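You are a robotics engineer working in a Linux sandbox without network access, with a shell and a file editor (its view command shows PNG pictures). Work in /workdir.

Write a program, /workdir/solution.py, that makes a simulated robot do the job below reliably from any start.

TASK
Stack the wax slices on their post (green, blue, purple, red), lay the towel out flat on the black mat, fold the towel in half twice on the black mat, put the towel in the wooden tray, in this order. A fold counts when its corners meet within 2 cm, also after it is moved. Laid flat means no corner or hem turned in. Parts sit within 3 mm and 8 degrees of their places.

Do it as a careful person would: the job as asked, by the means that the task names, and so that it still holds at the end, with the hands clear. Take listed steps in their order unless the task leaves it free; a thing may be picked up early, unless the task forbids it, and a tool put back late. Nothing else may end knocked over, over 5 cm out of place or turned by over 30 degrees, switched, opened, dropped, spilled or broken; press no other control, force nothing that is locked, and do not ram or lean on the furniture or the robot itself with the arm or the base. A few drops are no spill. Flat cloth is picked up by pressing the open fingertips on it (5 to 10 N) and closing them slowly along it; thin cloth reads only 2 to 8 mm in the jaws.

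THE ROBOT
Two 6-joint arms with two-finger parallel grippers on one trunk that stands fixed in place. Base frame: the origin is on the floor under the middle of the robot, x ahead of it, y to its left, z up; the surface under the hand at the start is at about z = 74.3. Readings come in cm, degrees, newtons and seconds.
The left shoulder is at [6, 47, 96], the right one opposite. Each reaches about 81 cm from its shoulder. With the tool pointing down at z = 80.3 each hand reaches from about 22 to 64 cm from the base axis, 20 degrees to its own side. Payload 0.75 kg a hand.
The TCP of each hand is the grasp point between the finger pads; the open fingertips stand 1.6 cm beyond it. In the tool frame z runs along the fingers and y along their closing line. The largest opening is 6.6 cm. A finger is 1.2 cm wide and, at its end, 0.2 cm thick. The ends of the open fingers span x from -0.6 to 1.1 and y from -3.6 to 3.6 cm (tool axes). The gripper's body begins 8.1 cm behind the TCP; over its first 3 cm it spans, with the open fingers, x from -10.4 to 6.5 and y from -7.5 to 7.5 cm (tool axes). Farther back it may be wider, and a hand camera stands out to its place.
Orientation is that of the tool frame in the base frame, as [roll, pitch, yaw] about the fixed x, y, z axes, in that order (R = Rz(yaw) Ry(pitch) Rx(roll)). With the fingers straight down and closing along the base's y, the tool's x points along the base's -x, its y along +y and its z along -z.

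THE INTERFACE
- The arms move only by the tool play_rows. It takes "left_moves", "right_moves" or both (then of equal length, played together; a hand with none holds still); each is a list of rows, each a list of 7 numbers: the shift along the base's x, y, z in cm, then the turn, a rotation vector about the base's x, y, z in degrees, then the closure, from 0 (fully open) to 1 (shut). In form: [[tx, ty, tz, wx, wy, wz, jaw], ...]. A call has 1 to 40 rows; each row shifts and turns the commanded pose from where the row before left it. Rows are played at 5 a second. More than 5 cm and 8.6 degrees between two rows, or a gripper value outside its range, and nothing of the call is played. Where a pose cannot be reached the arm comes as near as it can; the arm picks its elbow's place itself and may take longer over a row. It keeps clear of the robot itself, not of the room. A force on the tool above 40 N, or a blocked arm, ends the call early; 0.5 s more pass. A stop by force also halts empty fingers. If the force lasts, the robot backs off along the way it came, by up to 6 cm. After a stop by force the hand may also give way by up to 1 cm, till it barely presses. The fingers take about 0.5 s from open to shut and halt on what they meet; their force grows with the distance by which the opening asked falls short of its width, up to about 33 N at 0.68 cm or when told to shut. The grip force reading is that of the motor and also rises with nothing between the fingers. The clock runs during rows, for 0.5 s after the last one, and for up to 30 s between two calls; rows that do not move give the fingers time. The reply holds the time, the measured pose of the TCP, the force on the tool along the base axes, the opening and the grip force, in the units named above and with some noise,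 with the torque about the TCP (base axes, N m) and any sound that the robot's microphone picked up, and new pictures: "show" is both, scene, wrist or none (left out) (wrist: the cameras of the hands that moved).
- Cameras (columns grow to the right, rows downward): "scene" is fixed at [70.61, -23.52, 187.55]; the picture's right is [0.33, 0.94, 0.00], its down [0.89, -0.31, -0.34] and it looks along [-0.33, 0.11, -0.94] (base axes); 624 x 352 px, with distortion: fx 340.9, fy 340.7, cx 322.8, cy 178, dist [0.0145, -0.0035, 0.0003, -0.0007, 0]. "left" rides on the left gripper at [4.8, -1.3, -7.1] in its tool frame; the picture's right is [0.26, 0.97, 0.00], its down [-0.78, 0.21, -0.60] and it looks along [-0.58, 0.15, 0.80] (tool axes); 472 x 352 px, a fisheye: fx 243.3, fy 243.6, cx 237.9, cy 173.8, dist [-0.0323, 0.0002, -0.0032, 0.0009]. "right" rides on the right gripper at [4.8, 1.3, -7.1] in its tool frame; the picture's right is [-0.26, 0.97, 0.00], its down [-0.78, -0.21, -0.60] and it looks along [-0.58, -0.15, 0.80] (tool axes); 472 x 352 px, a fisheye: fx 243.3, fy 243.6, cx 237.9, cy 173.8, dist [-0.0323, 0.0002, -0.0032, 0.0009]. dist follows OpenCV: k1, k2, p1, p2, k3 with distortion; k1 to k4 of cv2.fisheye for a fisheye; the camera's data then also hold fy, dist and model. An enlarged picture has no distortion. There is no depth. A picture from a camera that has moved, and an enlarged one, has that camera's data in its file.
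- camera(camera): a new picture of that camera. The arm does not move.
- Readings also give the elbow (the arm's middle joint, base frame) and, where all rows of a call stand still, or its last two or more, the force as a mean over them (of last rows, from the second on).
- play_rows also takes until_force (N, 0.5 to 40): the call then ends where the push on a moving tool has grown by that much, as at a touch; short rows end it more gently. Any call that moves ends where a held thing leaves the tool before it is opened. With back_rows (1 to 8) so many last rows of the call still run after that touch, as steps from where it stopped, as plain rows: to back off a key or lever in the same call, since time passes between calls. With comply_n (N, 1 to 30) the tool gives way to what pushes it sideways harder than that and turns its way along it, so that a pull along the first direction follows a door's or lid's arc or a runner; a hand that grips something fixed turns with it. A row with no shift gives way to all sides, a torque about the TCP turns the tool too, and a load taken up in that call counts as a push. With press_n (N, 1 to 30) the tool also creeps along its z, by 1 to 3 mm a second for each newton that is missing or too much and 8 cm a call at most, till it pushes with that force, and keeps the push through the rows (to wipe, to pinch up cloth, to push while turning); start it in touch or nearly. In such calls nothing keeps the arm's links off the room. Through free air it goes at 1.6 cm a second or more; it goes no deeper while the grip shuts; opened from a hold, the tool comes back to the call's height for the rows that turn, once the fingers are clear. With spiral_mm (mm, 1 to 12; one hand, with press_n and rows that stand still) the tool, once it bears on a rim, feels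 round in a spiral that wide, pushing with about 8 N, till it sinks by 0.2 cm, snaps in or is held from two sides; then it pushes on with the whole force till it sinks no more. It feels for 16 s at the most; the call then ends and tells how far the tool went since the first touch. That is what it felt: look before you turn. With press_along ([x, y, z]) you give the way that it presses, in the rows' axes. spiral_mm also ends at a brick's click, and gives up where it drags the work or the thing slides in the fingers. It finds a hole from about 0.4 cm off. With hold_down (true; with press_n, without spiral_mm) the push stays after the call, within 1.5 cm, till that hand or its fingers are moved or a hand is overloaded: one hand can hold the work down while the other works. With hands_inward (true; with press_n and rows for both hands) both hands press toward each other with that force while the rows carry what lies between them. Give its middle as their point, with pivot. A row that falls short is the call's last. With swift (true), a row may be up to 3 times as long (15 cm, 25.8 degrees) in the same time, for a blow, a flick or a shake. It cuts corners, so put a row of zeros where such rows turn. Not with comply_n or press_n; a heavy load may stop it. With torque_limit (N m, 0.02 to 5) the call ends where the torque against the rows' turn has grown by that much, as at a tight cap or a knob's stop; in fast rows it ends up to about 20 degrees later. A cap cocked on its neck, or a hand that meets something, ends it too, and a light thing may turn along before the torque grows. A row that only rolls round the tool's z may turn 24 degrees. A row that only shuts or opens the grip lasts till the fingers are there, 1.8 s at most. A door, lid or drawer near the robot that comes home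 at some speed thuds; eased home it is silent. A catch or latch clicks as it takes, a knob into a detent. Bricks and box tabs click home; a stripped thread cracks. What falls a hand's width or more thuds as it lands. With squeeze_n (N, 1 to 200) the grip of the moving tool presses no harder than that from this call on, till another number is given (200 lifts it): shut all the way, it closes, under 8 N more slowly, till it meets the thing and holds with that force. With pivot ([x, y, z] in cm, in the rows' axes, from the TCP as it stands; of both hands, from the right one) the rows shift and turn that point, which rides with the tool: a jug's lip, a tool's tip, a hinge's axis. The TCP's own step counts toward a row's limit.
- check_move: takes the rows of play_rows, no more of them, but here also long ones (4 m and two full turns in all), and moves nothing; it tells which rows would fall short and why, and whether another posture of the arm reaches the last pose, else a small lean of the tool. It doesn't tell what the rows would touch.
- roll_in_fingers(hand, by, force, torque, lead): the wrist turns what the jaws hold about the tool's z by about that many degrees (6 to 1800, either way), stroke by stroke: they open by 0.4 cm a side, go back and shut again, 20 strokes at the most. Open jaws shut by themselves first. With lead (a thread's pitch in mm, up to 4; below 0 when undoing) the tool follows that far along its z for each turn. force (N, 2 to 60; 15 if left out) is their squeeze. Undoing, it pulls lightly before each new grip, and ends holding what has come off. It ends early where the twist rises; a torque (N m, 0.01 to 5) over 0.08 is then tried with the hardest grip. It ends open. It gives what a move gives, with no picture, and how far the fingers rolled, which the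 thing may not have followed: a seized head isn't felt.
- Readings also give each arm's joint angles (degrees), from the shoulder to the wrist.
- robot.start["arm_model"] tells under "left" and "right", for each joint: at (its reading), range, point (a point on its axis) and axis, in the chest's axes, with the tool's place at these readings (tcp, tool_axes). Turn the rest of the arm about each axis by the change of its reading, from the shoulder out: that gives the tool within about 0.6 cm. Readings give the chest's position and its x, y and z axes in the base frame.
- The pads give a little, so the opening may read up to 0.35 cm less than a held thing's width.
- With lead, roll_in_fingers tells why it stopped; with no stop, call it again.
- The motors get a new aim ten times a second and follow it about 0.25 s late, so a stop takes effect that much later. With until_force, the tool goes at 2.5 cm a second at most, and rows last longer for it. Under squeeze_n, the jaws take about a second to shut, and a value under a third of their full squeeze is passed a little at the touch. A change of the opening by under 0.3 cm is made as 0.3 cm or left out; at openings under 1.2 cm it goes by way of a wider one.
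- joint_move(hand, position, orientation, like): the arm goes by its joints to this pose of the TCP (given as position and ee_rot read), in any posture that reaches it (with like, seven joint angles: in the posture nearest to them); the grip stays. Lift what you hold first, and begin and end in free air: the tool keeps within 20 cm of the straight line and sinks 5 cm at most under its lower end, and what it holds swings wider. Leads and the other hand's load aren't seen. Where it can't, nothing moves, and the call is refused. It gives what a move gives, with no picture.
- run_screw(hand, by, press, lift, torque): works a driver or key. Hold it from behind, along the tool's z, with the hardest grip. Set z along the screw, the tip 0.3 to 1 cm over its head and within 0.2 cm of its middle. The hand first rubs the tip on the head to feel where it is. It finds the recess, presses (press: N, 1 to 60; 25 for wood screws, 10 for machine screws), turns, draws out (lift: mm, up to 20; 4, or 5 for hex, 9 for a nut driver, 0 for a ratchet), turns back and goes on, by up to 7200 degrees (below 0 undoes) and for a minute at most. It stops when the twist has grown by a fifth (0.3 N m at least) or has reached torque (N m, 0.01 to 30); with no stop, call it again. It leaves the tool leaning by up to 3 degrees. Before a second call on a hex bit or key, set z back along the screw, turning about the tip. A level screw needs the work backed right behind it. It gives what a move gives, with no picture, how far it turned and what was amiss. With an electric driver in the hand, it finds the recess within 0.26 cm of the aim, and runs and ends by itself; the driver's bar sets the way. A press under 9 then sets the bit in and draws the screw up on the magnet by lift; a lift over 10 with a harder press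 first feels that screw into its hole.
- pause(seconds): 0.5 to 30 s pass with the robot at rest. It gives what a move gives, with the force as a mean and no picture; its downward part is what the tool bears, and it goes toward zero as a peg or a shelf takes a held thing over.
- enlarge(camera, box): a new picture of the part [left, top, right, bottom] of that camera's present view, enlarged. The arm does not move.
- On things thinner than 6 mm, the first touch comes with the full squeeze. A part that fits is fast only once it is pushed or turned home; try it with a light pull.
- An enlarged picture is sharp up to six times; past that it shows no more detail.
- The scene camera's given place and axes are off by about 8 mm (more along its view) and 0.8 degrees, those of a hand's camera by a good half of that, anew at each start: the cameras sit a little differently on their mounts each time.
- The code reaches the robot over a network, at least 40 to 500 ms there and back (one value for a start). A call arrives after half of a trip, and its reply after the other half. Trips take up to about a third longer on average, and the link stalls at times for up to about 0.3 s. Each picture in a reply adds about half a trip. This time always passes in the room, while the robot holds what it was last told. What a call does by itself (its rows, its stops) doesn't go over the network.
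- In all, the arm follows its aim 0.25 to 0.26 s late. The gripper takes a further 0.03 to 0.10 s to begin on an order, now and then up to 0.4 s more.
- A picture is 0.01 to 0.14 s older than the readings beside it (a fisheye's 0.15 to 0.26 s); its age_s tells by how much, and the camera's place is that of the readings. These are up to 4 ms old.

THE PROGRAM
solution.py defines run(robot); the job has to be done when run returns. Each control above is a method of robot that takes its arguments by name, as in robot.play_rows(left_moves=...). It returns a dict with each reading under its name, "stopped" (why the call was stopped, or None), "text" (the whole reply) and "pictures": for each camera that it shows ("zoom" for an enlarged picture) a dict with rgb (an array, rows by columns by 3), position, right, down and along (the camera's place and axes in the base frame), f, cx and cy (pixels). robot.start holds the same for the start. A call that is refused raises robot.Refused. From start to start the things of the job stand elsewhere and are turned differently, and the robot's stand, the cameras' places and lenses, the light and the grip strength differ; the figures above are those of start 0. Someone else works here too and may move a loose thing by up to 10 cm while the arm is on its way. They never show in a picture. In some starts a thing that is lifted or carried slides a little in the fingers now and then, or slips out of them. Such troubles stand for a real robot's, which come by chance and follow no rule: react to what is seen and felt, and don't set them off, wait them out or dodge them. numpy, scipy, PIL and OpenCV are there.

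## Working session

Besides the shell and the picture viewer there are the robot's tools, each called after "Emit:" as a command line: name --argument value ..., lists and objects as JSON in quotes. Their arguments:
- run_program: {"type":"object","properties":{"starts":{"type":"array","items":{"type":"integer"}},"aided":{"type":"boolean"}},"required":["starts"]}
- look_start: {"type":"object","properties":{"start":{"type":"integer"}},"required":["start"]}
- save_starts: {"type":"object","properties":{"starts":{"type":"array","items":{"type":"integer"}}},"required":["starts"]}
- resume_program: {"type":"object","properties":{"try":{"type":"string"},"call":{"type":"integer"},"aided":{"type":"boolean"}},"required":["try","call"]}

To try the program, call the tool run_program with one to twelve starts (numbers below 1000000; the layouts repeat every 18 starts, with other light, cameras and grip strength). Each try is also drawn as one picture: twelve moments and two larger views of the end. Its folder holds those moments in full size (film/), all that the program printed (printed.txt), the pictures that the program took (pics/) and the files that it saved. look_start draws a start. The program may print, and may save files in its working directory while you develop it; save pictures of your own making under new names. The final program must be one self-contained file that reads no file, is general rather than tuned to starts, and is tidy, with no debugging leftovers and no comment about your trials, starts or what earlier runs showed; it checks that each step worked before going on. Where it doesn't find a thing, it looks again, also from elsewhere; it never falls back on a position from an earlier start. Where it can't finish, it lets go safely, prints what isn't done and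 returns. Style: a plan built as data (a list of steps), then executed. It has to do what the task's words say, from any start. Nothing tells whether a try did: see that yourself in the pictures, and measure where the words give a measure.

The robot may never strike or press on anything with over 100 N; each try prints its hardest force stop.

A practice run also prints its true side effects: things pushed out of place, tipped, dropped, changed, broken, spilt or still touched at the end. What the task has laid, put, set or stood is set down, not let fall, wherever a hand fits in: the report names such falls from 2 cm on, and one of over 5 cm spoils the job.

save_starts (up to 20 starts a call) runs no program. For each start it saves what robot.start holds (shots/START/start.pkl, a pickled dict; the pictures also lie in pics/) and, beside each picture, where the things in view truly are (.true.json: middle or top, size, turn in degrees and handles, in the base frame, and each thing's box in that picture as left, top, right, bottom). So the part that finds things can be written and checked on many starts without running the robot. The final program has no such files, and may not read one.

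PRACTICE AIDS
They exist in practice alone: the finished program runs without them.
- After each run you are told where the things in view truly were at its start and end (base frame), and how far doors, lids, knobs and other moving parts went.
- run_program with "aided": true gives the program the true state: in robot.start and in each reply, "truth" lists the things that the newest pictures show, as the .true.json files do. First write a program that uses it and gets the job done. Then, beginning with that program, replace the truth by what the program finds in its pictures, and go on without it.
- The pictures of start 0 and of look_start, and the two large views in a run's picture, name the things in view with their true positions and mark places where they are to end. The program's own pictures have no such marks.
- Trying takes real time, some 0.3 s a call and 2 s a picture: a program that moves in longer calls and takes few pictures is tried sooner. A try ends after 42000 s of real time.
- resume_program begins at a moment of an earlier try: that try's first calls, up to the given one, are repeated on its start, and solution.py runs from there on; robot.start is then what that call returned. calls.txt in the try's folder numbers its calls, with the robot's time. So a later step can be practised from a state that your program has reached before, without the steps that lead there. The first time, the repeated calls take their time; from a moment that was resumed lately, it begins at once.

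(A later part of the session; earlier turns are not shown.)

```bash
cd /workdir; wc -l src/*.py; cat src/f_towel.py
```

```text
  161 src/a_geom.py
  303 src/b_arms.py
  165 src/c_calib.py
  109 src/d_outline.py
  104 src/d_tips.py
  281 src/e_slices.py
  503 src/f_towel.py
   58 src/g_plan.py
 1684 total


# ---------------------------------------------------------------- handling cloth

# how far inside the border the inner finger lands, opening, tilt toward the cloth, push (N),
# and how far the hand slides inward for each centimetre that a finger closes
Style = namedtuple("Style", "bite opening tilt press slide")
ONE_LAYER = (Style(2.9, 4.0, 5, 8, 0.9), Style(3.6, 5.2, 10, 10, 0.9), Style(4.8, 6.4, 5, 8, 0.5))
TWO_LAYERS = (Style(2.8, 4.0, 12, 8, 1.0), Style(3.0, 4.6, 12, 10, 1.0))
FOUR_LAYERS = (Style(4.0, 6.2, 30, 4, 1.0), Style(4.6, 6.6, 24, 7, 1.0))


def holds_cloth(arm):
    return arm.command.opening == 0 and 0.06 < arm.reading.opening


def look_at_mat(rig):
    """The outline of the towel on and round the mat, or None."""
    low, high = rig.mat.middle - 29, rig.mat.middle + 29
    view = rig.look(at=[at_height(corner, MAT_TOP) for corner in Rectangle(rig.mat.middle, (48, 52), 0).corners])
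    return towel_in(view, low, high, CLOTH_TOP)


class Pinch:
    """A pinch of the cloth at a spot of its border; pose is None where the arm cannot make it."""

    def __init__(self, rig, arm, spot, inward, facing, styles=ONE_LAYER, at_corner=True):
        self.rig, self.arm, self.spot, self.inward, self.facing = rig, arm, spot, inward, facing
        self.styles, self.at_corner = styles, at_corner
        self.plan(styles[0])

    def plan(self, style):
        """Chooses the pose, best one that closes straight inward and faces as wished."""
        self.style, self.cost, self.pose = style, math.inf, None
        half = style.opening / 2 * heading(style.tilt)
        for skew, way in itertools.product(sorted(range(-60, 61, 10), key=abs)[:13 if self.at_corner else 3], (-90, 90)):
            along = heading(bearing(self.inward) + skew)
            cost = (skew / 45) ** 2 + (wrap(bearing(along) + way - self.facing) / 150) ** 2
            if cost >= self.cost:
                continue
            place = at_height(self.spot + style.bite * unit(self.inward + 0.6 * along) - half[0] * along,
                              MAT_TOP + TOUCH + max(half[1], 0.25))
            poses = (Pose(place, tool_axes(bearing(along) + way, lean), style.opening).tipped(along, style.tilt)
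                     for lean in sorted(range(-20, 43, 2), key=abs))
            pose = self.arm.easiest(poses, 2.5)
            room = min(self.rig.clearance(pose.backed(distance)) for distance in (0, 4, 8))
            cost += 2 * (1 + pose.axes[2, 2]) + max(2 - room, 0) * self.at_corner
            cost += max(0.3 - pose.clearance(self.rig.tub_rim), 0)
            if cost < self.cost and self.arm.strain(pose) == 0 and room > 0.5:
                self.cost, self.pose, self.along = cost, pose, along

    def correct(self, view):
        """Moves the pinch to where the hand's camera sees the spot; tells whether it is still there."""
        towel = towel_in(view, self.spot - 8, self.spot + 8, CLOTH_TOP, 0.08, 2.7)
        spot = towel and (towel.corner_like if self.at_corner else towel.edge_like)(self.spot, self.inward, 2.5)
        print("CORRECT", self.arm.name, self.spot, spot)
        if spot is not None:
            self.spot, self.pose = spot, self.pose.but(shift=at_height(spot - self.spot, 0))
        return spot is not None or bool(towel and towel.edge_like(self.spot, self.inward, 2.0) is not None)


def touch_down(rig, poses):
    """Sets the open fingertips down lightly."""
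    rig.follow({arm: [pose.but(shift=1.8 * UP)] * 2 for arm, pose in poses.items()}, step=2.5)
    for arm in poses:
        arm.take_up_lag()
    rig.follow({arm: [pose.but(shift=-0.5 * UP)] for arm, pose in poses.items()}, step=1.2)


def closing(pose, slide):
    """Poses that shut the jaws; the lower finger keeps its height and the hand slides as given."""
    way = pose.opening / 2 * at_height(slide, -abs(pose.axes[2, 1]))
    return [pose, pose] + [pose.but(opening=0, shift=part * way) for part in (0.3, 0.6, 0.85, 1, 1)]


def shut_and_lift(rig, slides, press):
    """Shuts the fingers on the cloth and lifts it a little."""
    rig.follow({arm: closing(arm.aim, slide) for arm, slide in slides.items()},
               press_n=press, press_along=[0, 0, -1], squeeze_n=30)
    rig.follow({arm: [arm.aim.but(shift=4.5 * UP)] for arm in slides}, step=1.5, squeeze_n=200)
    for arm in slides:
        arm.take_up_lag()


def pick(rig, *pinches):
    """Makes the pinches, in their next style where one misses; tells whether all hold."""
    for attempt, style in enumerate(pinches[0].styles):
        for pinch in pinches:
            pinch.plan(style)
        if not (all(pinch.pose for pinch in pinches) and hover(rig, {pinch.arm: pinch.pose for pinch in pinches})
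                and all(pinch.correct(rig.look(pinch.arm)) for pinch in pinches)):
            return False
        touch_down(rig, {pinch.arm: pinch.pose for pinch in pinches})
        if any(pinch.arm.pose.place[2] > pinch.pose.place[2] + 1.3 for pinch in pinches):
            rig.follow({pinch.arm: [pinch.pose.backed(8)] for pinch in pinches})
            return False
        for pinch in pinches:
            pinch.hold = pinch.arm.pose.place[:2] + style.opening / 2 * heading(style.tilt)[0] * pinch.along
        slide = style.slide * heading(style.tilt)[0]
        shut_and_lift(rig, {pinch.arm: slide * pinch.along for pinch in pinches}, style.press)
        for pinch in pinches:
            print("HOLD", attempt, pinch.arm.name, pinch.hold - pinch.spot, pinch.along, pinch.arm.reading.opening)
        pinches = [pinch for pinch in pinches if not holds_cloth(pinch.arm)]
        if not pinches:
            return True
    return False


def release_pose(rig, arm, place, facing, inward, best_tilt=28):
    """The pose at a place in which held cloth best leans outward, so that its border falls that way."""
    def drawback(angles):
        swing, lean, tilt = angles
        return (swing / 25) ** 2 + (lean / 25) ** 2 + ((best_tilt - tilt) / 20) ** 2

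    choices = itertools.product((-24, -12, 0, 12, 24), range(-40, 41, 8), range(best_tilt, -36, -7))
    poses = (Pose(place, tool_axes(facing + swing, lean), 0).tipped(inward, tilt)
             for swing, lean, tilt in sorted(choices, key=drawback))
    return rig.easiest(arm, poses, rig.tub_rim)


def lower(rig, poses):
    """Lowers held cloth onto the poses."""
    for height in (0.9, 0):
        for arm in poses:
            arm.take_up_lag()
        rig.follow({arm: [pose.but(shift=height * UP)] * 2 for arm, pose in poses.items()}, step=1.3)


def lifted(pose):
    return [pose, pose.but(shift=4 * UP), pose.but(shift=9 * UP)]


def set_down(rig, poses, widest=FULL_OPENING):
    """Sets held cloth down and lets go; the lower finger keeps its height as it opens."""
    lower(rig, poses)
    paths = {arm: [pose.but(opening=opening, shift=(0.5 + opening / 2 * abs(pose.axes[2, 1])) * UP)
                   for opening in np.linspace(1.8, widest, 4)] for arm, pose in poses.items()}
    rig.follow({arm: [*path, path[-1]] for arm, path in paths.items()})
    rig.follow({arm: lifted(arm.aim) for arm in poses}, step=1.5)


def smooth_down(rig, arm, pose, outward):
    """Sets held cloth down; the inner finger stays while the outer one strokes its border flat."""
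    lower(rig, {arm: pose})
    stroke = np.sign(pose.axes[:2, 1] @ outward) * pose.axes[:, 1]
    rig.go(arm, *[pose.but(opening=opening, shift=min(opening + 0.6, 5.6) / 2 * stroke + 0.3 * UP)
                  for opening in (0, *np.linspace(1.3, 5.6, 8), 5.6)])
    rig.go(arm, *lifted(arm.aim), step=1.5)


def let_go(rig):
    """Lowers what the hands hold to the table and opens them."""
    for arm in rig.arms:
        if holds_cloth(arm):
            rig.go(arm, arm.reaching(at_height(arm.pose.place, CLOTH_TOP + 3), 0, arm.pose.facing, most=45), step=3)
    rig.follow({arm: [arm.aim.but(opening=FULL_OPENING)] * 2 for arm in rig.arms})
    park(rig)


# ---------------------------------------------------------------- laying the towel flat

TENSION = 1.8       # how much farther apart than just taut the soft arms are sent


def near_edge(rig):
    return rig.mat.middle[0] - MAT_SIZE[0] / 2


def middle_line(rig):
    """The y, as nearly between the arms as can be, on which the towel's length fits on the mat."""
    return np.clip(-10, rig.mat.middle[1] - 2.2, rig.mat.middle[1] + 2.2)


def look_for_heap(rig):
    """The outline of the towel anywhere on the table: from above, else from the hands."""
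    park(rig)
    views = (rig.look(arm) for arm in (None, *rig.arms))
    heap = next(filter(None, (towel_in(view, (10, -70), (100, 90), HEAP_TOP, 0.4)
                              for view in itertools.chain(views, side_views(rig)))), None)
    if heap is None:
        raise Failure("the towel is not to be seen")
    return heap


def pick_from_heap(rig, attempt):
    """Pinches the towel's top layer with one hand, near its border."""
    heap = look_for_heap(rig)
    arm = rig.left if heap.box.middle[1] > 0 else rig.right
    rig.go(arm, *[arm.viewing(at_height(heap.box.middle, HEAP_TOP), 36)] * 4, step=4.5)
    heap = towel_in(rig.look(arm), heap.box.middle - 28, heap.box.middle + 28, HEAP_TOP, 0.2)
    if heap is None:
        return
    inner = Rectangle(heap.box.middle, np.maximum(heap.box.size - 6.5 - 1.5 * (attempt % 4), 0.5), heap.box.yaw)
    wish = min(inner.corners, key=lambda corner: length(corner - arm.shoulder[:2]))
    spots = sorted((wish + step for step in itertools.product(range(-16, 17), repeat=2)),
                   key=lambda spot: length(spot - wish) + 10 * max(1.5 - heap.depth(spot), 0))
    height = TRAY_FLOOR + 1.4 if rig.tray.outside(wish) < 0 else CLOTH_TOP
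    pose = rig.easiest(arm, (arm.reaching(at_height(spot, height), 3.8, bearing(inner.middle - wish), most=30)
                             for spot in spots[:150]))
    if hover(rig, {arm: pose}):
        touch_down(rig, {arm: pose})
        shut_and_lift(rig, {arm: np.zeros(2)}, 7)


def trail(rig, arm):
    """Lets the towel hang from one hand and draws it over the mat; returns the way it was drawn, or None."""
    here, near = arm.pose.place, near_edge(rig)
    start = np.array([near + 7, -arm.side * 17 + 0.3 * rig.mat.middle[1], MAT_TOP + 45])
    end = np.array([near + 21, arm.side * 17 + 0.6 * rig.mat.middle[1], MAT_TOP + 15])
    way = [arm.reaching(at_height(here, max(here[2], 98)), 0, lean=20), arm.reaching(at_height(here, 126), 0, lean=50),
           arm.reaching([min(here[0], near + 26), rig.mat.middle[1] / 2, 125], 0, lean=50),
           *[arm.reaching(start, 0, lean=40)] * 3, arm.reaching(end, 0, lean=20)]
    return None if rig.go(arm, *way, step=3.8) else unit((end - start)[:2])


def pick_tail(rig, holder, arm):
    """Pinches the end of the towel that trails behind the holding hand; tells whether both hands hold."""
    park(rig, [arm])
    drawn = trail(rig, holder)
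    towel = drawn is not None and look_at_mat(rig)
    if not towel or not towel.corners:
        return False
    pinches = {corner: Pinch(rig, arm, corner.place, corner.inward, -arm.side * 20) for corner in towel.corners}
    tail = min(pinches, key=lambda corner: pinches[corner].cost + corner.place @ drawn - 5 * corner.neatness)
    return pick(rig, pinches[tail]) and holds_cloth(holder)


def pair_merit(a, b):
    """How likely two tips are the ends of one of the towel's edges, best of a long one."""
    span, way = length(b.place - a.place), unit(b.place - a.place)
    merit = 1.2 * math.exp(-((span - TOWEL_LENGTH + 1) / 6) ** 2) + span / 100
    for corner, toward in ((a, way), (b, -way)):
        off = min(abs(wrap(bearing(edge) - bearing(toward))) for edge in corner.edges)
        merit += corner.neatness * (0.6 + math.exp(-(off / 22) ** 2)) + (150 - corner.angle) / 300
    return merit


def choose_pair(rig, towel, with_worst):
    """Pinches for both hands at the two most promising tips of the towel, or None; one may have to be its worst."""
    best, choice = -math.inf, None
    worst = min(towel.corners, key=lambda corner: corner.neatness, default=None)
    for a, b in itertools.permutations(towel.corners, 2):
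        across = a.place - b.place
        if (length(across) > 20 and abs(wrap(bearing(across) - 90)) < 100 and pair_merit(a, b) > best
                and (worst in (a, b) or not with_worst)):
            pinches = [Pinch(rig, arm, corner.place, corner.inward, bearing(across) - 90 - arm.side * 80)
                       for arm, corner in zip(rig.arms, (a, b))]
            merit = pair_merit(a, b) - 0.12 * sum(pinch.cost for pinch in pinches)
            if merit > best:
                best, choice = merit, pinches
    return choice


def abreast(rig, waypoints):
    """Paths of both hands through (x, height over the mat, distance between the hands, turn toward each other)."""
    return {arm: [arm.reaching([x, middle_line(rig) + arm.side * span / 2, MAT_TOP + height], 0, -arm.side * facing,
                               lean=min(height, 20)) for x, height, span, facing in waypoints] for arm in rig.arms}


def hand_span(rig):
    return length(rig.left.pose.place - rig.right.pose.place)


def stretch(rig):
    """Holds the towel up between both hands and draws it taut; tells whether they hold it well apart."""
    near, span = near_edge(rig), max(hand_span(rig) - 1, 20)
    x = np.clip((rig.left.pose.place[0] + rig.right.pose.place[0]) / 2, near + 6, near + 18)
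    paths = abreast(rig, [(x, 30, span - 4, 80), *[(near + 5, 35, span - slack, 80) for slack in (4, 3, 2, 1, 0)]])
    if rig.follow({arm: [arm.aim.but(shift=5 * UP), *path] for arm, path in paths.items()}):
        return False
    for _ in range(2):
        rig.follow(abreast(rig, [(near + 5, 35, 43, 80)]), step=0.5, until_force=6)
        print("PULL", span, hand_span(rig))
        if not TOWEL_WIDTH - 1 < hand_span(rig) < TOWEL_LENGTH - 4.5:
            break
    print("TAUT", hand_span(rig))
    return all(map(holds_cloth, rig.arms)) and hand_span(rig) > TOWEL_WIDTH + 0.5


def lay(rig):
    """Drags the towel that hangs between the hands over the table's edge onto the mat."""
    near, span = near_edge(rig), min(hand_span(rig) + TENSION, 37)
    end = near + TOWEL_WIDTH + 1.2
    if not rig.follow(abreast(rig, [(near - 6, 31, span, 80), (near - 6, 28, span, 80), (near + 7, 19, span, 75),
                                    (end - 7, 7, span, 55), (end - 1.5, 3, span, 45)]), step=3):
        set_down(rig, {arm: release_pose(rig, arm, pose.place, pose.facing, heading(-arm.side * 135))
                       for arm, (pose,) in abreast(rig, [(end, 1.1, span, 45)]).items()})


def lies_flat(rig):
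    """Whether the whole towel is seen, with four square corners, all on the mat."""
    park(rig)
    towel = rig.towel = look_at_mat(rig)
    if towel:
        print("FLAT?", towel.box.size, round(towel.box.yaw), round(towel.area), [(*c.place.round(1).tolist(), c.square) for c in towel.corners])
    return bool(towel and sum(corner.square for corner in towel.corners) == 4 and abs(towel.box.yaw) > 75
                and towel.area > 0.95 * TOWEL_LENGTH * TOWEL_WIDTH and rig.mat.outside(towel.points).max() < 0)


def lay_flat(rig):
    """Takes the towel up by ever better tips and lays it down again till it lies flat."""
    better, pairs_left, heap_picks = rig.left, 0, itertools.count()
    rig.layings += 1
    for _ in range(24):
        holding = [arm for arm in rig.arms if holds_cloth(arm)]
        if len(holding) == 2:
            if stretch(rig):
                lay(rig)
            elif all(map(holds_cloth, rig.arms)):
                other = rig.other(better)
                rig.go(other, *[other.aim.but(opening=FULL_OPENING)] * 3)
        elif holding:
            better, pairs_left = rig.other(holding[0]), 6
            if not pick_tail(rig, holding[0], better):
                let_go(rig)
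        elif lies_flat(rig):
            return True
        else:
            spread = rig.towel and rig.towel.area > 400 and rig.mat.outside(rig.towel.box.middle) < 0
            snagged = spread and pairs_left == 3 and rig.towel.area > 0.85 * TOWEL_LENGTH * TOWEL_WIDTH
            pair = spread and pairs_left and choose_pair(rig, rig.towel, with_worst=snagged)
            pairs_left = pairs_left - 1 if pair and pick(rig, *pair) else 0
            if not pair:
                pick_from_heap(rig, next(heap_picks))
    return False


# ---------------------------------------------------------------- folding

# Where the hands let go, from where the corners would meet at once: the cloth draws back a little,
# and the inner layer of the second fold comes out longer than the outer one.
FIRST_FOLD_LEADS = np.array([[-0.9, 0.65], [-0.5, 0.8]])
SECOND_FOLD_LEAD = np.array([-0.2, -0.05])

# Part of the way, added height and part of the hands' turn: the hands come down early and turn late,
# so that the upper layer stays drawn and cannot buckle ahead of them.
FIRST_FOLD_ARC = ((0.2, 4, 0.1), (0.45, 7.5, 0.3), (0.68, 3, 0.55), (0.8, 1, 0.85), (0.9, 0.5, 1), (0.9, 0.5, 1))


def own_corners(towel):
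    """The tips at the corners of a rectangular outline along y: far right, far left, near left, near right."""
    box = Rectangle(towel.box.middle, towel.box.size, 90 + wrap(towel.box.yaw - 90, 180))
    return [min(towel.corners, key=lambda tip: length(tip.place - corner)) for corner in box.corners]


def mirrored(offset, inward, onto):
    """What becomes of an offset from a corner when the corner is turned over onto another."""
    return length(offset) * heading(bearing(onto) + bearing(inward) - bearing(offset))


def first_fold(rig):
    """Lays the far corners on the near ones."""
    far_right, far_left, near_left, near_right = own_corners(rig.towel)
    targets = {Pinch(rig, arm, a.place, a.inward, -arm.side * 45): b
               for arm, a, b in ((rig.left, far_left, near_left), (rig.right, far_right, near_right))}
    if not all(pinch.pose for pinch in targets) or not pick(rig, *targets):
        return False

    def goals(places):
        poses = {}
        for place, lead, (pinch, target) in zip(places, FIRST_FOLD_LEADS, targets.items()):
            place = place + lead + 0.9 * mirrored(pinch.hold - pinch.spot, pinch.inward, target.inward)
            inward = mirrored(pinch.along, pinch.inward, target.inward)
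            facing = bearing(inward) + bearing(pinch.along) - pinch.pose.facing
            poses[pinch.arm] = release_pose(rig, pinch.arm, at_height(place, MAT_TOP + 1.6), facing, inward)
        return poses

    places = [target.place + [0.6, 0] for target in targets.values()]
    legs = {arm: Leg(arm, arm.aim, goal) for arm, goal in goals(places).items()}
    rig.follow({arm: [leg.at(turned).but(place=leg.at(part).place + height * UP) for part, height, turned in FIRST_FOLD_ARC]
                for arm, leg in legs.items()}, step=2)
    for i, (pinch, target) in enumerate(targets.items()):
        below = towel_in(rig.look(pinch.arm), target.place - 8, target.place + 8, CLOTH_TOP, 0.08, 2.2)
        seen = below and below.corner_like(target.place, target.inward, 2.0)
        print("TARGET", target.place, seen)
        if seen is not None:
            places[i] = seen
    set_down(rig, goals(places))
    rig.covered = {arm: [place] for arm, place in zip(rig.arms, places)}
    return True


def end_of_strip(outline, corner, inward):
    """The middle of the end of the folded strip that has the given near corner."""
    guess = corner + TOWEL_WIDTH / 4 * heading(wrap(bearing(inward) + 90, 180))
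    middle = outline.edge_like(guess, inward, 3.0)
    return guess if middle is None else middle


def second_fold(rig):
    """Takes both layers of the strip's right end by their middle and lays them on its left end."""
    arm, left, right = rig.right, rig.bunches[rig.left], rig.bunches[rig.right]
    way = unit(left.middle - right.middle)
    pinch = Pinch(rig, arm, end_of_strip(right.outline, right.middle, way), way, 0, TWO_LAYERS, at_corner=False)
    if not pick(rig, pinch):
        return False
    if not 0.34 < arm.reading.opening < 0.56:
        set_down(rig, {arm: release_pose(rig, arm, at_height(pinch.hold, MAT_TOP + 1.3), pinch.pose.facing, way)})
        return False
    depth = (pinch.hold - right.middle) @ way
    goal = end_of_strip(left.outline, left.middle, -way)
    upright = Pose(pinch.pose.place, tool_axes(pinch.pose.facing, 8), 0)
    drag = next(d for d in range(40) if not arm.strain(upright.but(place=at_height(goal - (2 + d) * way, MAT_TOP + 2.3))))
    print("DRAG", drag)
    if drag:
        rig.go(arm, arm.aim.but(place=at_height(pinch.spot - (drag - 4.5) * way, MAT_TOP + 5.5)), step=2)
        before, left = left, look_at_corners(rig, {rig.left: (left.tip - drag * way, left.inward)})[rig.left]
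        left.add_covered(before.places + left.tip - before.tip)
        way = unit(left.middle - right.middle + drag * way)
        goal = end_of_strip(left.outline, left.middle, -way)
    rig.go(arm, *[upright.but(place=at_height(goal - back * way, MAT_TOP + height))
                  for back, height in ((27, 9.5), (18, 12), (11, 9), (7, 5.5), (7, 5.5))], step=2)
    below = towel_in(rig.look(arm), goal - 10, goal + 10, CLOTH_TOP, 0.08, 2.2)
    seen = below and below.edge_like(goal, -way, 2.5)
    print("TARGET", goal, seen)
    print("SLANT", left.middle, right.middle, way, np.array([depth]))
    goal = (goal if seen is None else seen) + SECOND_FOLD_LEAD + 0.8 * ((left.middle - goal) @ way - depth) * way
    smooth_down(rig, arm, release_pose(rig, arm, at_height(goal, MAT_TOP + 2.3), pinch.pose.facing, -way, 14), way)
    rig.covered = {rig.left: left.places}
    return True


def corners_meet(rig, spots, limit):
    """Whether the corners at each spot meet; the margin for errors of sight shrinks with each new beginning."""
    rig.bunches = look_at_corners(rig, spots)
    for arm, bunch in rig.bunches.items():
        bunch.add_covered(rig.covered.get(arm, ()))
        print("GAP", arm.name, round(bunch.gap, 2), np.round(rig.covered.get(arm, ()), 2).tolist())
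    return all(bunch.gap < limit + 0.04 * rig.layings for bunch in rig.bunches.values())


def near_corner(towel, side):
    """The near corner of an outline's rectangle on the left (1) or right (-1), and the way inward from it."""
    inward = heading(wrap(towel.box.yaw, 90) - 45 * side)
    return min(towel.box.corners, key=lambda corner: corner @ inward), inward


def is_folded(rig, size, sides, limit):
    """Whether the towel lies on the mat as a rectangle of a size whose corners meet on the given sides."""
    park(rig)
    towel = rig.towel = look_at_mat(rig)
    if towel:
        print("FOLDED?", size, towel.box.size, round(towel.box.yaw), round(towel.area), len(towel.corners))
    return bool(towel and len(towel.corners) >= 4 and np.abs(towel.box.size - size).max() < 3.5
                and towel.area > 0.8 * np.prod(towel.box.size) and rig.mat.outside(towel.points).max() < 0
                and corners_meet(rig, {arm: near_corner(towel, arm.side) for arm in rig.arms if arm.side in sides}, limit))


is_folded_once = partial(is_folded, size=(TOWEL_LENGTH, TOWEL_WIDTH / 2), sides=(1, -1), limit=1.9)
is_folded_twice = partial(is_folded, size=(TOWEL_LENGTH / 2, TOWEL_WIDTH / 2), sides=(1,), limit=1.75)


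# ---------------------------------------------------------------- into the tray

def look_for_tray(rig, closely=False):
    """Finds the tray from above, with the hand's camera if that fails or is asked for; returns the last view."""
    arm, area = rig.right, Rectangle(rig.mat.middle + [-3, -38], (44, 32), 0)
    park(rig)
    view = rig.look()
    tray = find_tray(view, area)
    if closely or tray is None:
        area = area if tray is None else Rectangle(tray.middle, (5, 5), 0)
        rig.go(arm, *[arm.viewing(at_height(area.middle, TRAY_RIM), 36)] * 4)
        view = rig.look(arm)
        tray = find_tray(view, area) or tray
    if tray is None:
        raise Failure("the wooden tray is not to be seen")
    print("TRAY", tray.middle, tray.size, tray.yaw)
    rig.tray, rig.obstacles["tray"] = tray, tray.border(TRAY_RIM)
    return view


def put_in_tray(rig):
    """Drags the folded towel by its closed end over the rim, so that its layers keep their places."""
    look_for_tray(rig, closely=True)
    arm, tray = rig.right, rig.tray
    far_right, far_left, near_left, near_right = (corner.place for corner in own_corners(rig.towel))
    closed, loose = (far_right + near_right) / 2, (far_left + near_left) / 2
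    pinch = Pinch(rig, arm, closed, unit(loose - closed), 0, FOUR_LAYERS, at_corner=False)
    if not pick(rig, pinch):
        return False
    way = heading(tray.yaw - 90)
    start = arm.pose.place[:2]
    end = tray.point([np.clip(tray.local(start)[0], -2, 2), 0]) + (tray.size[1] / 2 - 4) * way
    lead = length(end - start)
    guides = np.array([start, start - 0.15 * lead * pinch.along, end - 0.6 * lead * way, end])
    track = np.array([[(1 - t) ** 3, 3 * t * (1 - t) ** 2, 3 * t * t * (1 - t), t ** 3] for t in np.linspace(0, 1, 12)]) @ guides
    poses = [Pose(at_height(place, TRAY_RIM + 2.6), tool_axes(bearing(ahead) + 90), 0)
             for place, ahead in zip(track, np.gradient(track, axis=0))]
    rig.go(arm, *poses, step=1.8)
    last = poses[-1].tipped(-way, pinch.style.tilt)
    rig.go(arm, last)
    set_down(rig, {arm: last.but(place=at_height(end, TRAY_FLOOR + 1.6))}, 4.6)
    return True


def is_in_tray(rig):
    view, tray = look_for_tray(rig, closely=True), rig.tray
    towel = rig.towel = towel_in(view, tray.middle - 22, tray.middle + 22, TRAY_FLOOR + 1)
    if towel:
        print("INTRAY?", towel.box.size, round(towel.area), tray.outside(towel.points).max(), tray.local(towel.box.middle))
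    return bool(towel and towel.area > 150 and tray.outside(towel.points).max() < 3
                and corners_meet(rig, {rig.right: near_corner(towel, 1)}, 1.9))
```

```bash
cd /workdir; cat src/g_plan.py; cat dev/build.sh; cat dev/e12.py dev/e15.py
```

```text
# ---------------------------------------------------------------- the plan

def survey(rig):
    """Finds the things that the hands have to keep clear of."""
    look_for_tray(rig)
    look_for_post(rig)
    heap = look_for_heap(rig).box
    rig.tub_rim = Rectangle(heap.middle, heap.size + 2.2, heap.yaw).border(TUB_RIM)
    return True


# `do` and `check` tell whether they worked, `release` frees the hands if not. A step that `builds_on`
# the one before is tried again only while the check of that one still holds; else the plan goes back.
Step = namedtuple("Step", "name do check release tries builds_on", defaults=[False])

PLAN = [
    Step("find the black mat", calibrate, lambda rig: rig.mat is not None, let_go, 2),
    Step("find the tray, the post and the towel", survey, lambda rig: rig.post is not None, let_go, 2),
    *[Step(f"stack the {wax.colour} slice", partial(stack, wax=wax), partial(is_stacked, wax=wax), put_slice_aside, 6)
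      for wax in SLICES],
    Step("lay the towel out flat", lay_flat, lies_flat, let_go, 12),
    Step("fold the towel once", first_fold, is_folded_once, let_go, 16, True),
    Step("fold the towel again", second_fold, is_folded_twice, let_go, 12, True),
    Step("put the towel in the tray", put_in_tray, is_in_tray, let_go, 6, True),
]


def attempt(rig, *actions):
    """Whether all the actions work, one after the other."""
    try:
        return all(action(rig) for action in actions)
    except (Failure, rig.robot.Refused) as trouble:
        print(trouble)
        return False


def execute(rig, plan):
    """Works through a plan; returns the steps that are left undone."""
    index, tries = 0, [step.tries for step in plan]
    while index < len(plan) and tries[index]:
        step = plan[index]
        tries[index] -= 1
        if attempt(rig, step.do, step.check):
            index += 1
            continue
        attempt(rig, step.release)
        while plan[index].builds_on and not attempt(rig, plan[index - 1].check):
            index -= 1
    return plan[index:]


def run(robot):
    rig = Rig(robot)
    undone = execute(rig, PLAN)
    attempt(rig, park)
    print("Not done: " + ", ".join(step.name for step in undone) if undone else "All steps are done.")
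#!/bin/bash
cd /workdir; cat src/*.py dev/dbg.py dev/keys.py "$@" > solution.py; python3 -m py_compile solution.py; date
# the whole plan, with the true offsets logged after each step, and inspection pictures
def corners(): return np.array(TRUTH['towel']['own_corners'])
ABCD=[0,1,2,3]
def inspect(rig,spots):
    for swing,lean,d in ((-28,20,30),(28,20,30)):
        rig.follow({a:[a.viewing(at_height(p,75.3),d,swing,lean)]*3 for a,p in spots.items()},step=4.5)
        for a,p in spots.items(): rig.look(a,at=box_round(at_height(p,74.3),6,2.7))
def told(step):
    def do(rig):
        print('STEP',step.name); ok=step.do(rig); print('DID',step.name,ok); return ok
    def check(rig):
        ok=step.check(rig); print('CHECK',step.name,ok)
        if 'slice' in step.name and 'rings' in TRUTH:
            p=np.array(TRUTH['stepped ring post']['centre'])-[0,0,4.72]; print('RINGS',[np.array(o['centre'])-p for o in TRUTH['rings']],p)
        if 'towel' not in TRUTH: return ok
        c=corners()
        if 'flat' in step.name and ok:
            o=np.argsort(c[:,0]); A,D=sorted(o[:2],key=lambda j:-c[j,1]); B,C=sorted(o[2:],key=lambda j:-c[j,1]); ABCD[:]=A,B,C,D; print('ABCD',*ABCD); print('LAID',c[ABCD].tolist(),TRUTH['towel'].get('lies_open'))
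        if step.name.startswith(('fold','put')):
            A,B,C,D=c[ABCD]
            print('OFFSETS',step.name.replace(' ','_'),'B-A',B-A,'C-D',C-D,'D-A',D-A,'max %.1f'%max(length((p-q)[:2]) for p in c for q in c))
            if ok and INSPECT: inspect(rig,{rig.left:A,rig.right:D} if 'once' in step.name else {(rig.left if A[1]>0 else rig.right):A}); park(rig)
        return ok
    return step._replace(do=do,check=check)
INSPECT=True
PLAN=[told(s) for s in PLAN]
_run=run
def run(robot): _run(Spy(robot))
# cloth cycles only, with tracked releases; use after e12.py
import sys
INSPECT=False
RIG=[]
def track(what):
    rig=RIG[0]; names=[sys._getframe(i).f_code.co_name for i in range(2,6)]
    if {'first_fold','second_fold'}&set(names):
        rig.robot.camera(camera='scene'); print('TRACK',what,corners()[ABCD].tolist(),[a.pose.place.round(2).tolist() for a in rig.arms])
    if what=='down' and 'first_fold' in names: [rig.look(a) for a in rig.arms]; rig.look(at=box_round(at_height(rig.mat.middle-[10,0],75),22))
_lower=lower
def lower(rig,poses):
    RIG[:]=[rig,True]; _lower(rig,poses); track('down')
_lifted=lifted
def lifted(pose):
    if RIG[1]: RIG[1]=False; track('open')
    return _lifted(pose)
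def anew(rig): rig.layings=0; return True
PLAN=PLAN[:2]+([Step('anew',anew,lambda rig:True,let_go,1)]+PLAN[-4:])*4
_attempt=attempt
def attempt(rig,*a):
    return time.time()-_t0<6000 and _attempt(rig,*a)
```

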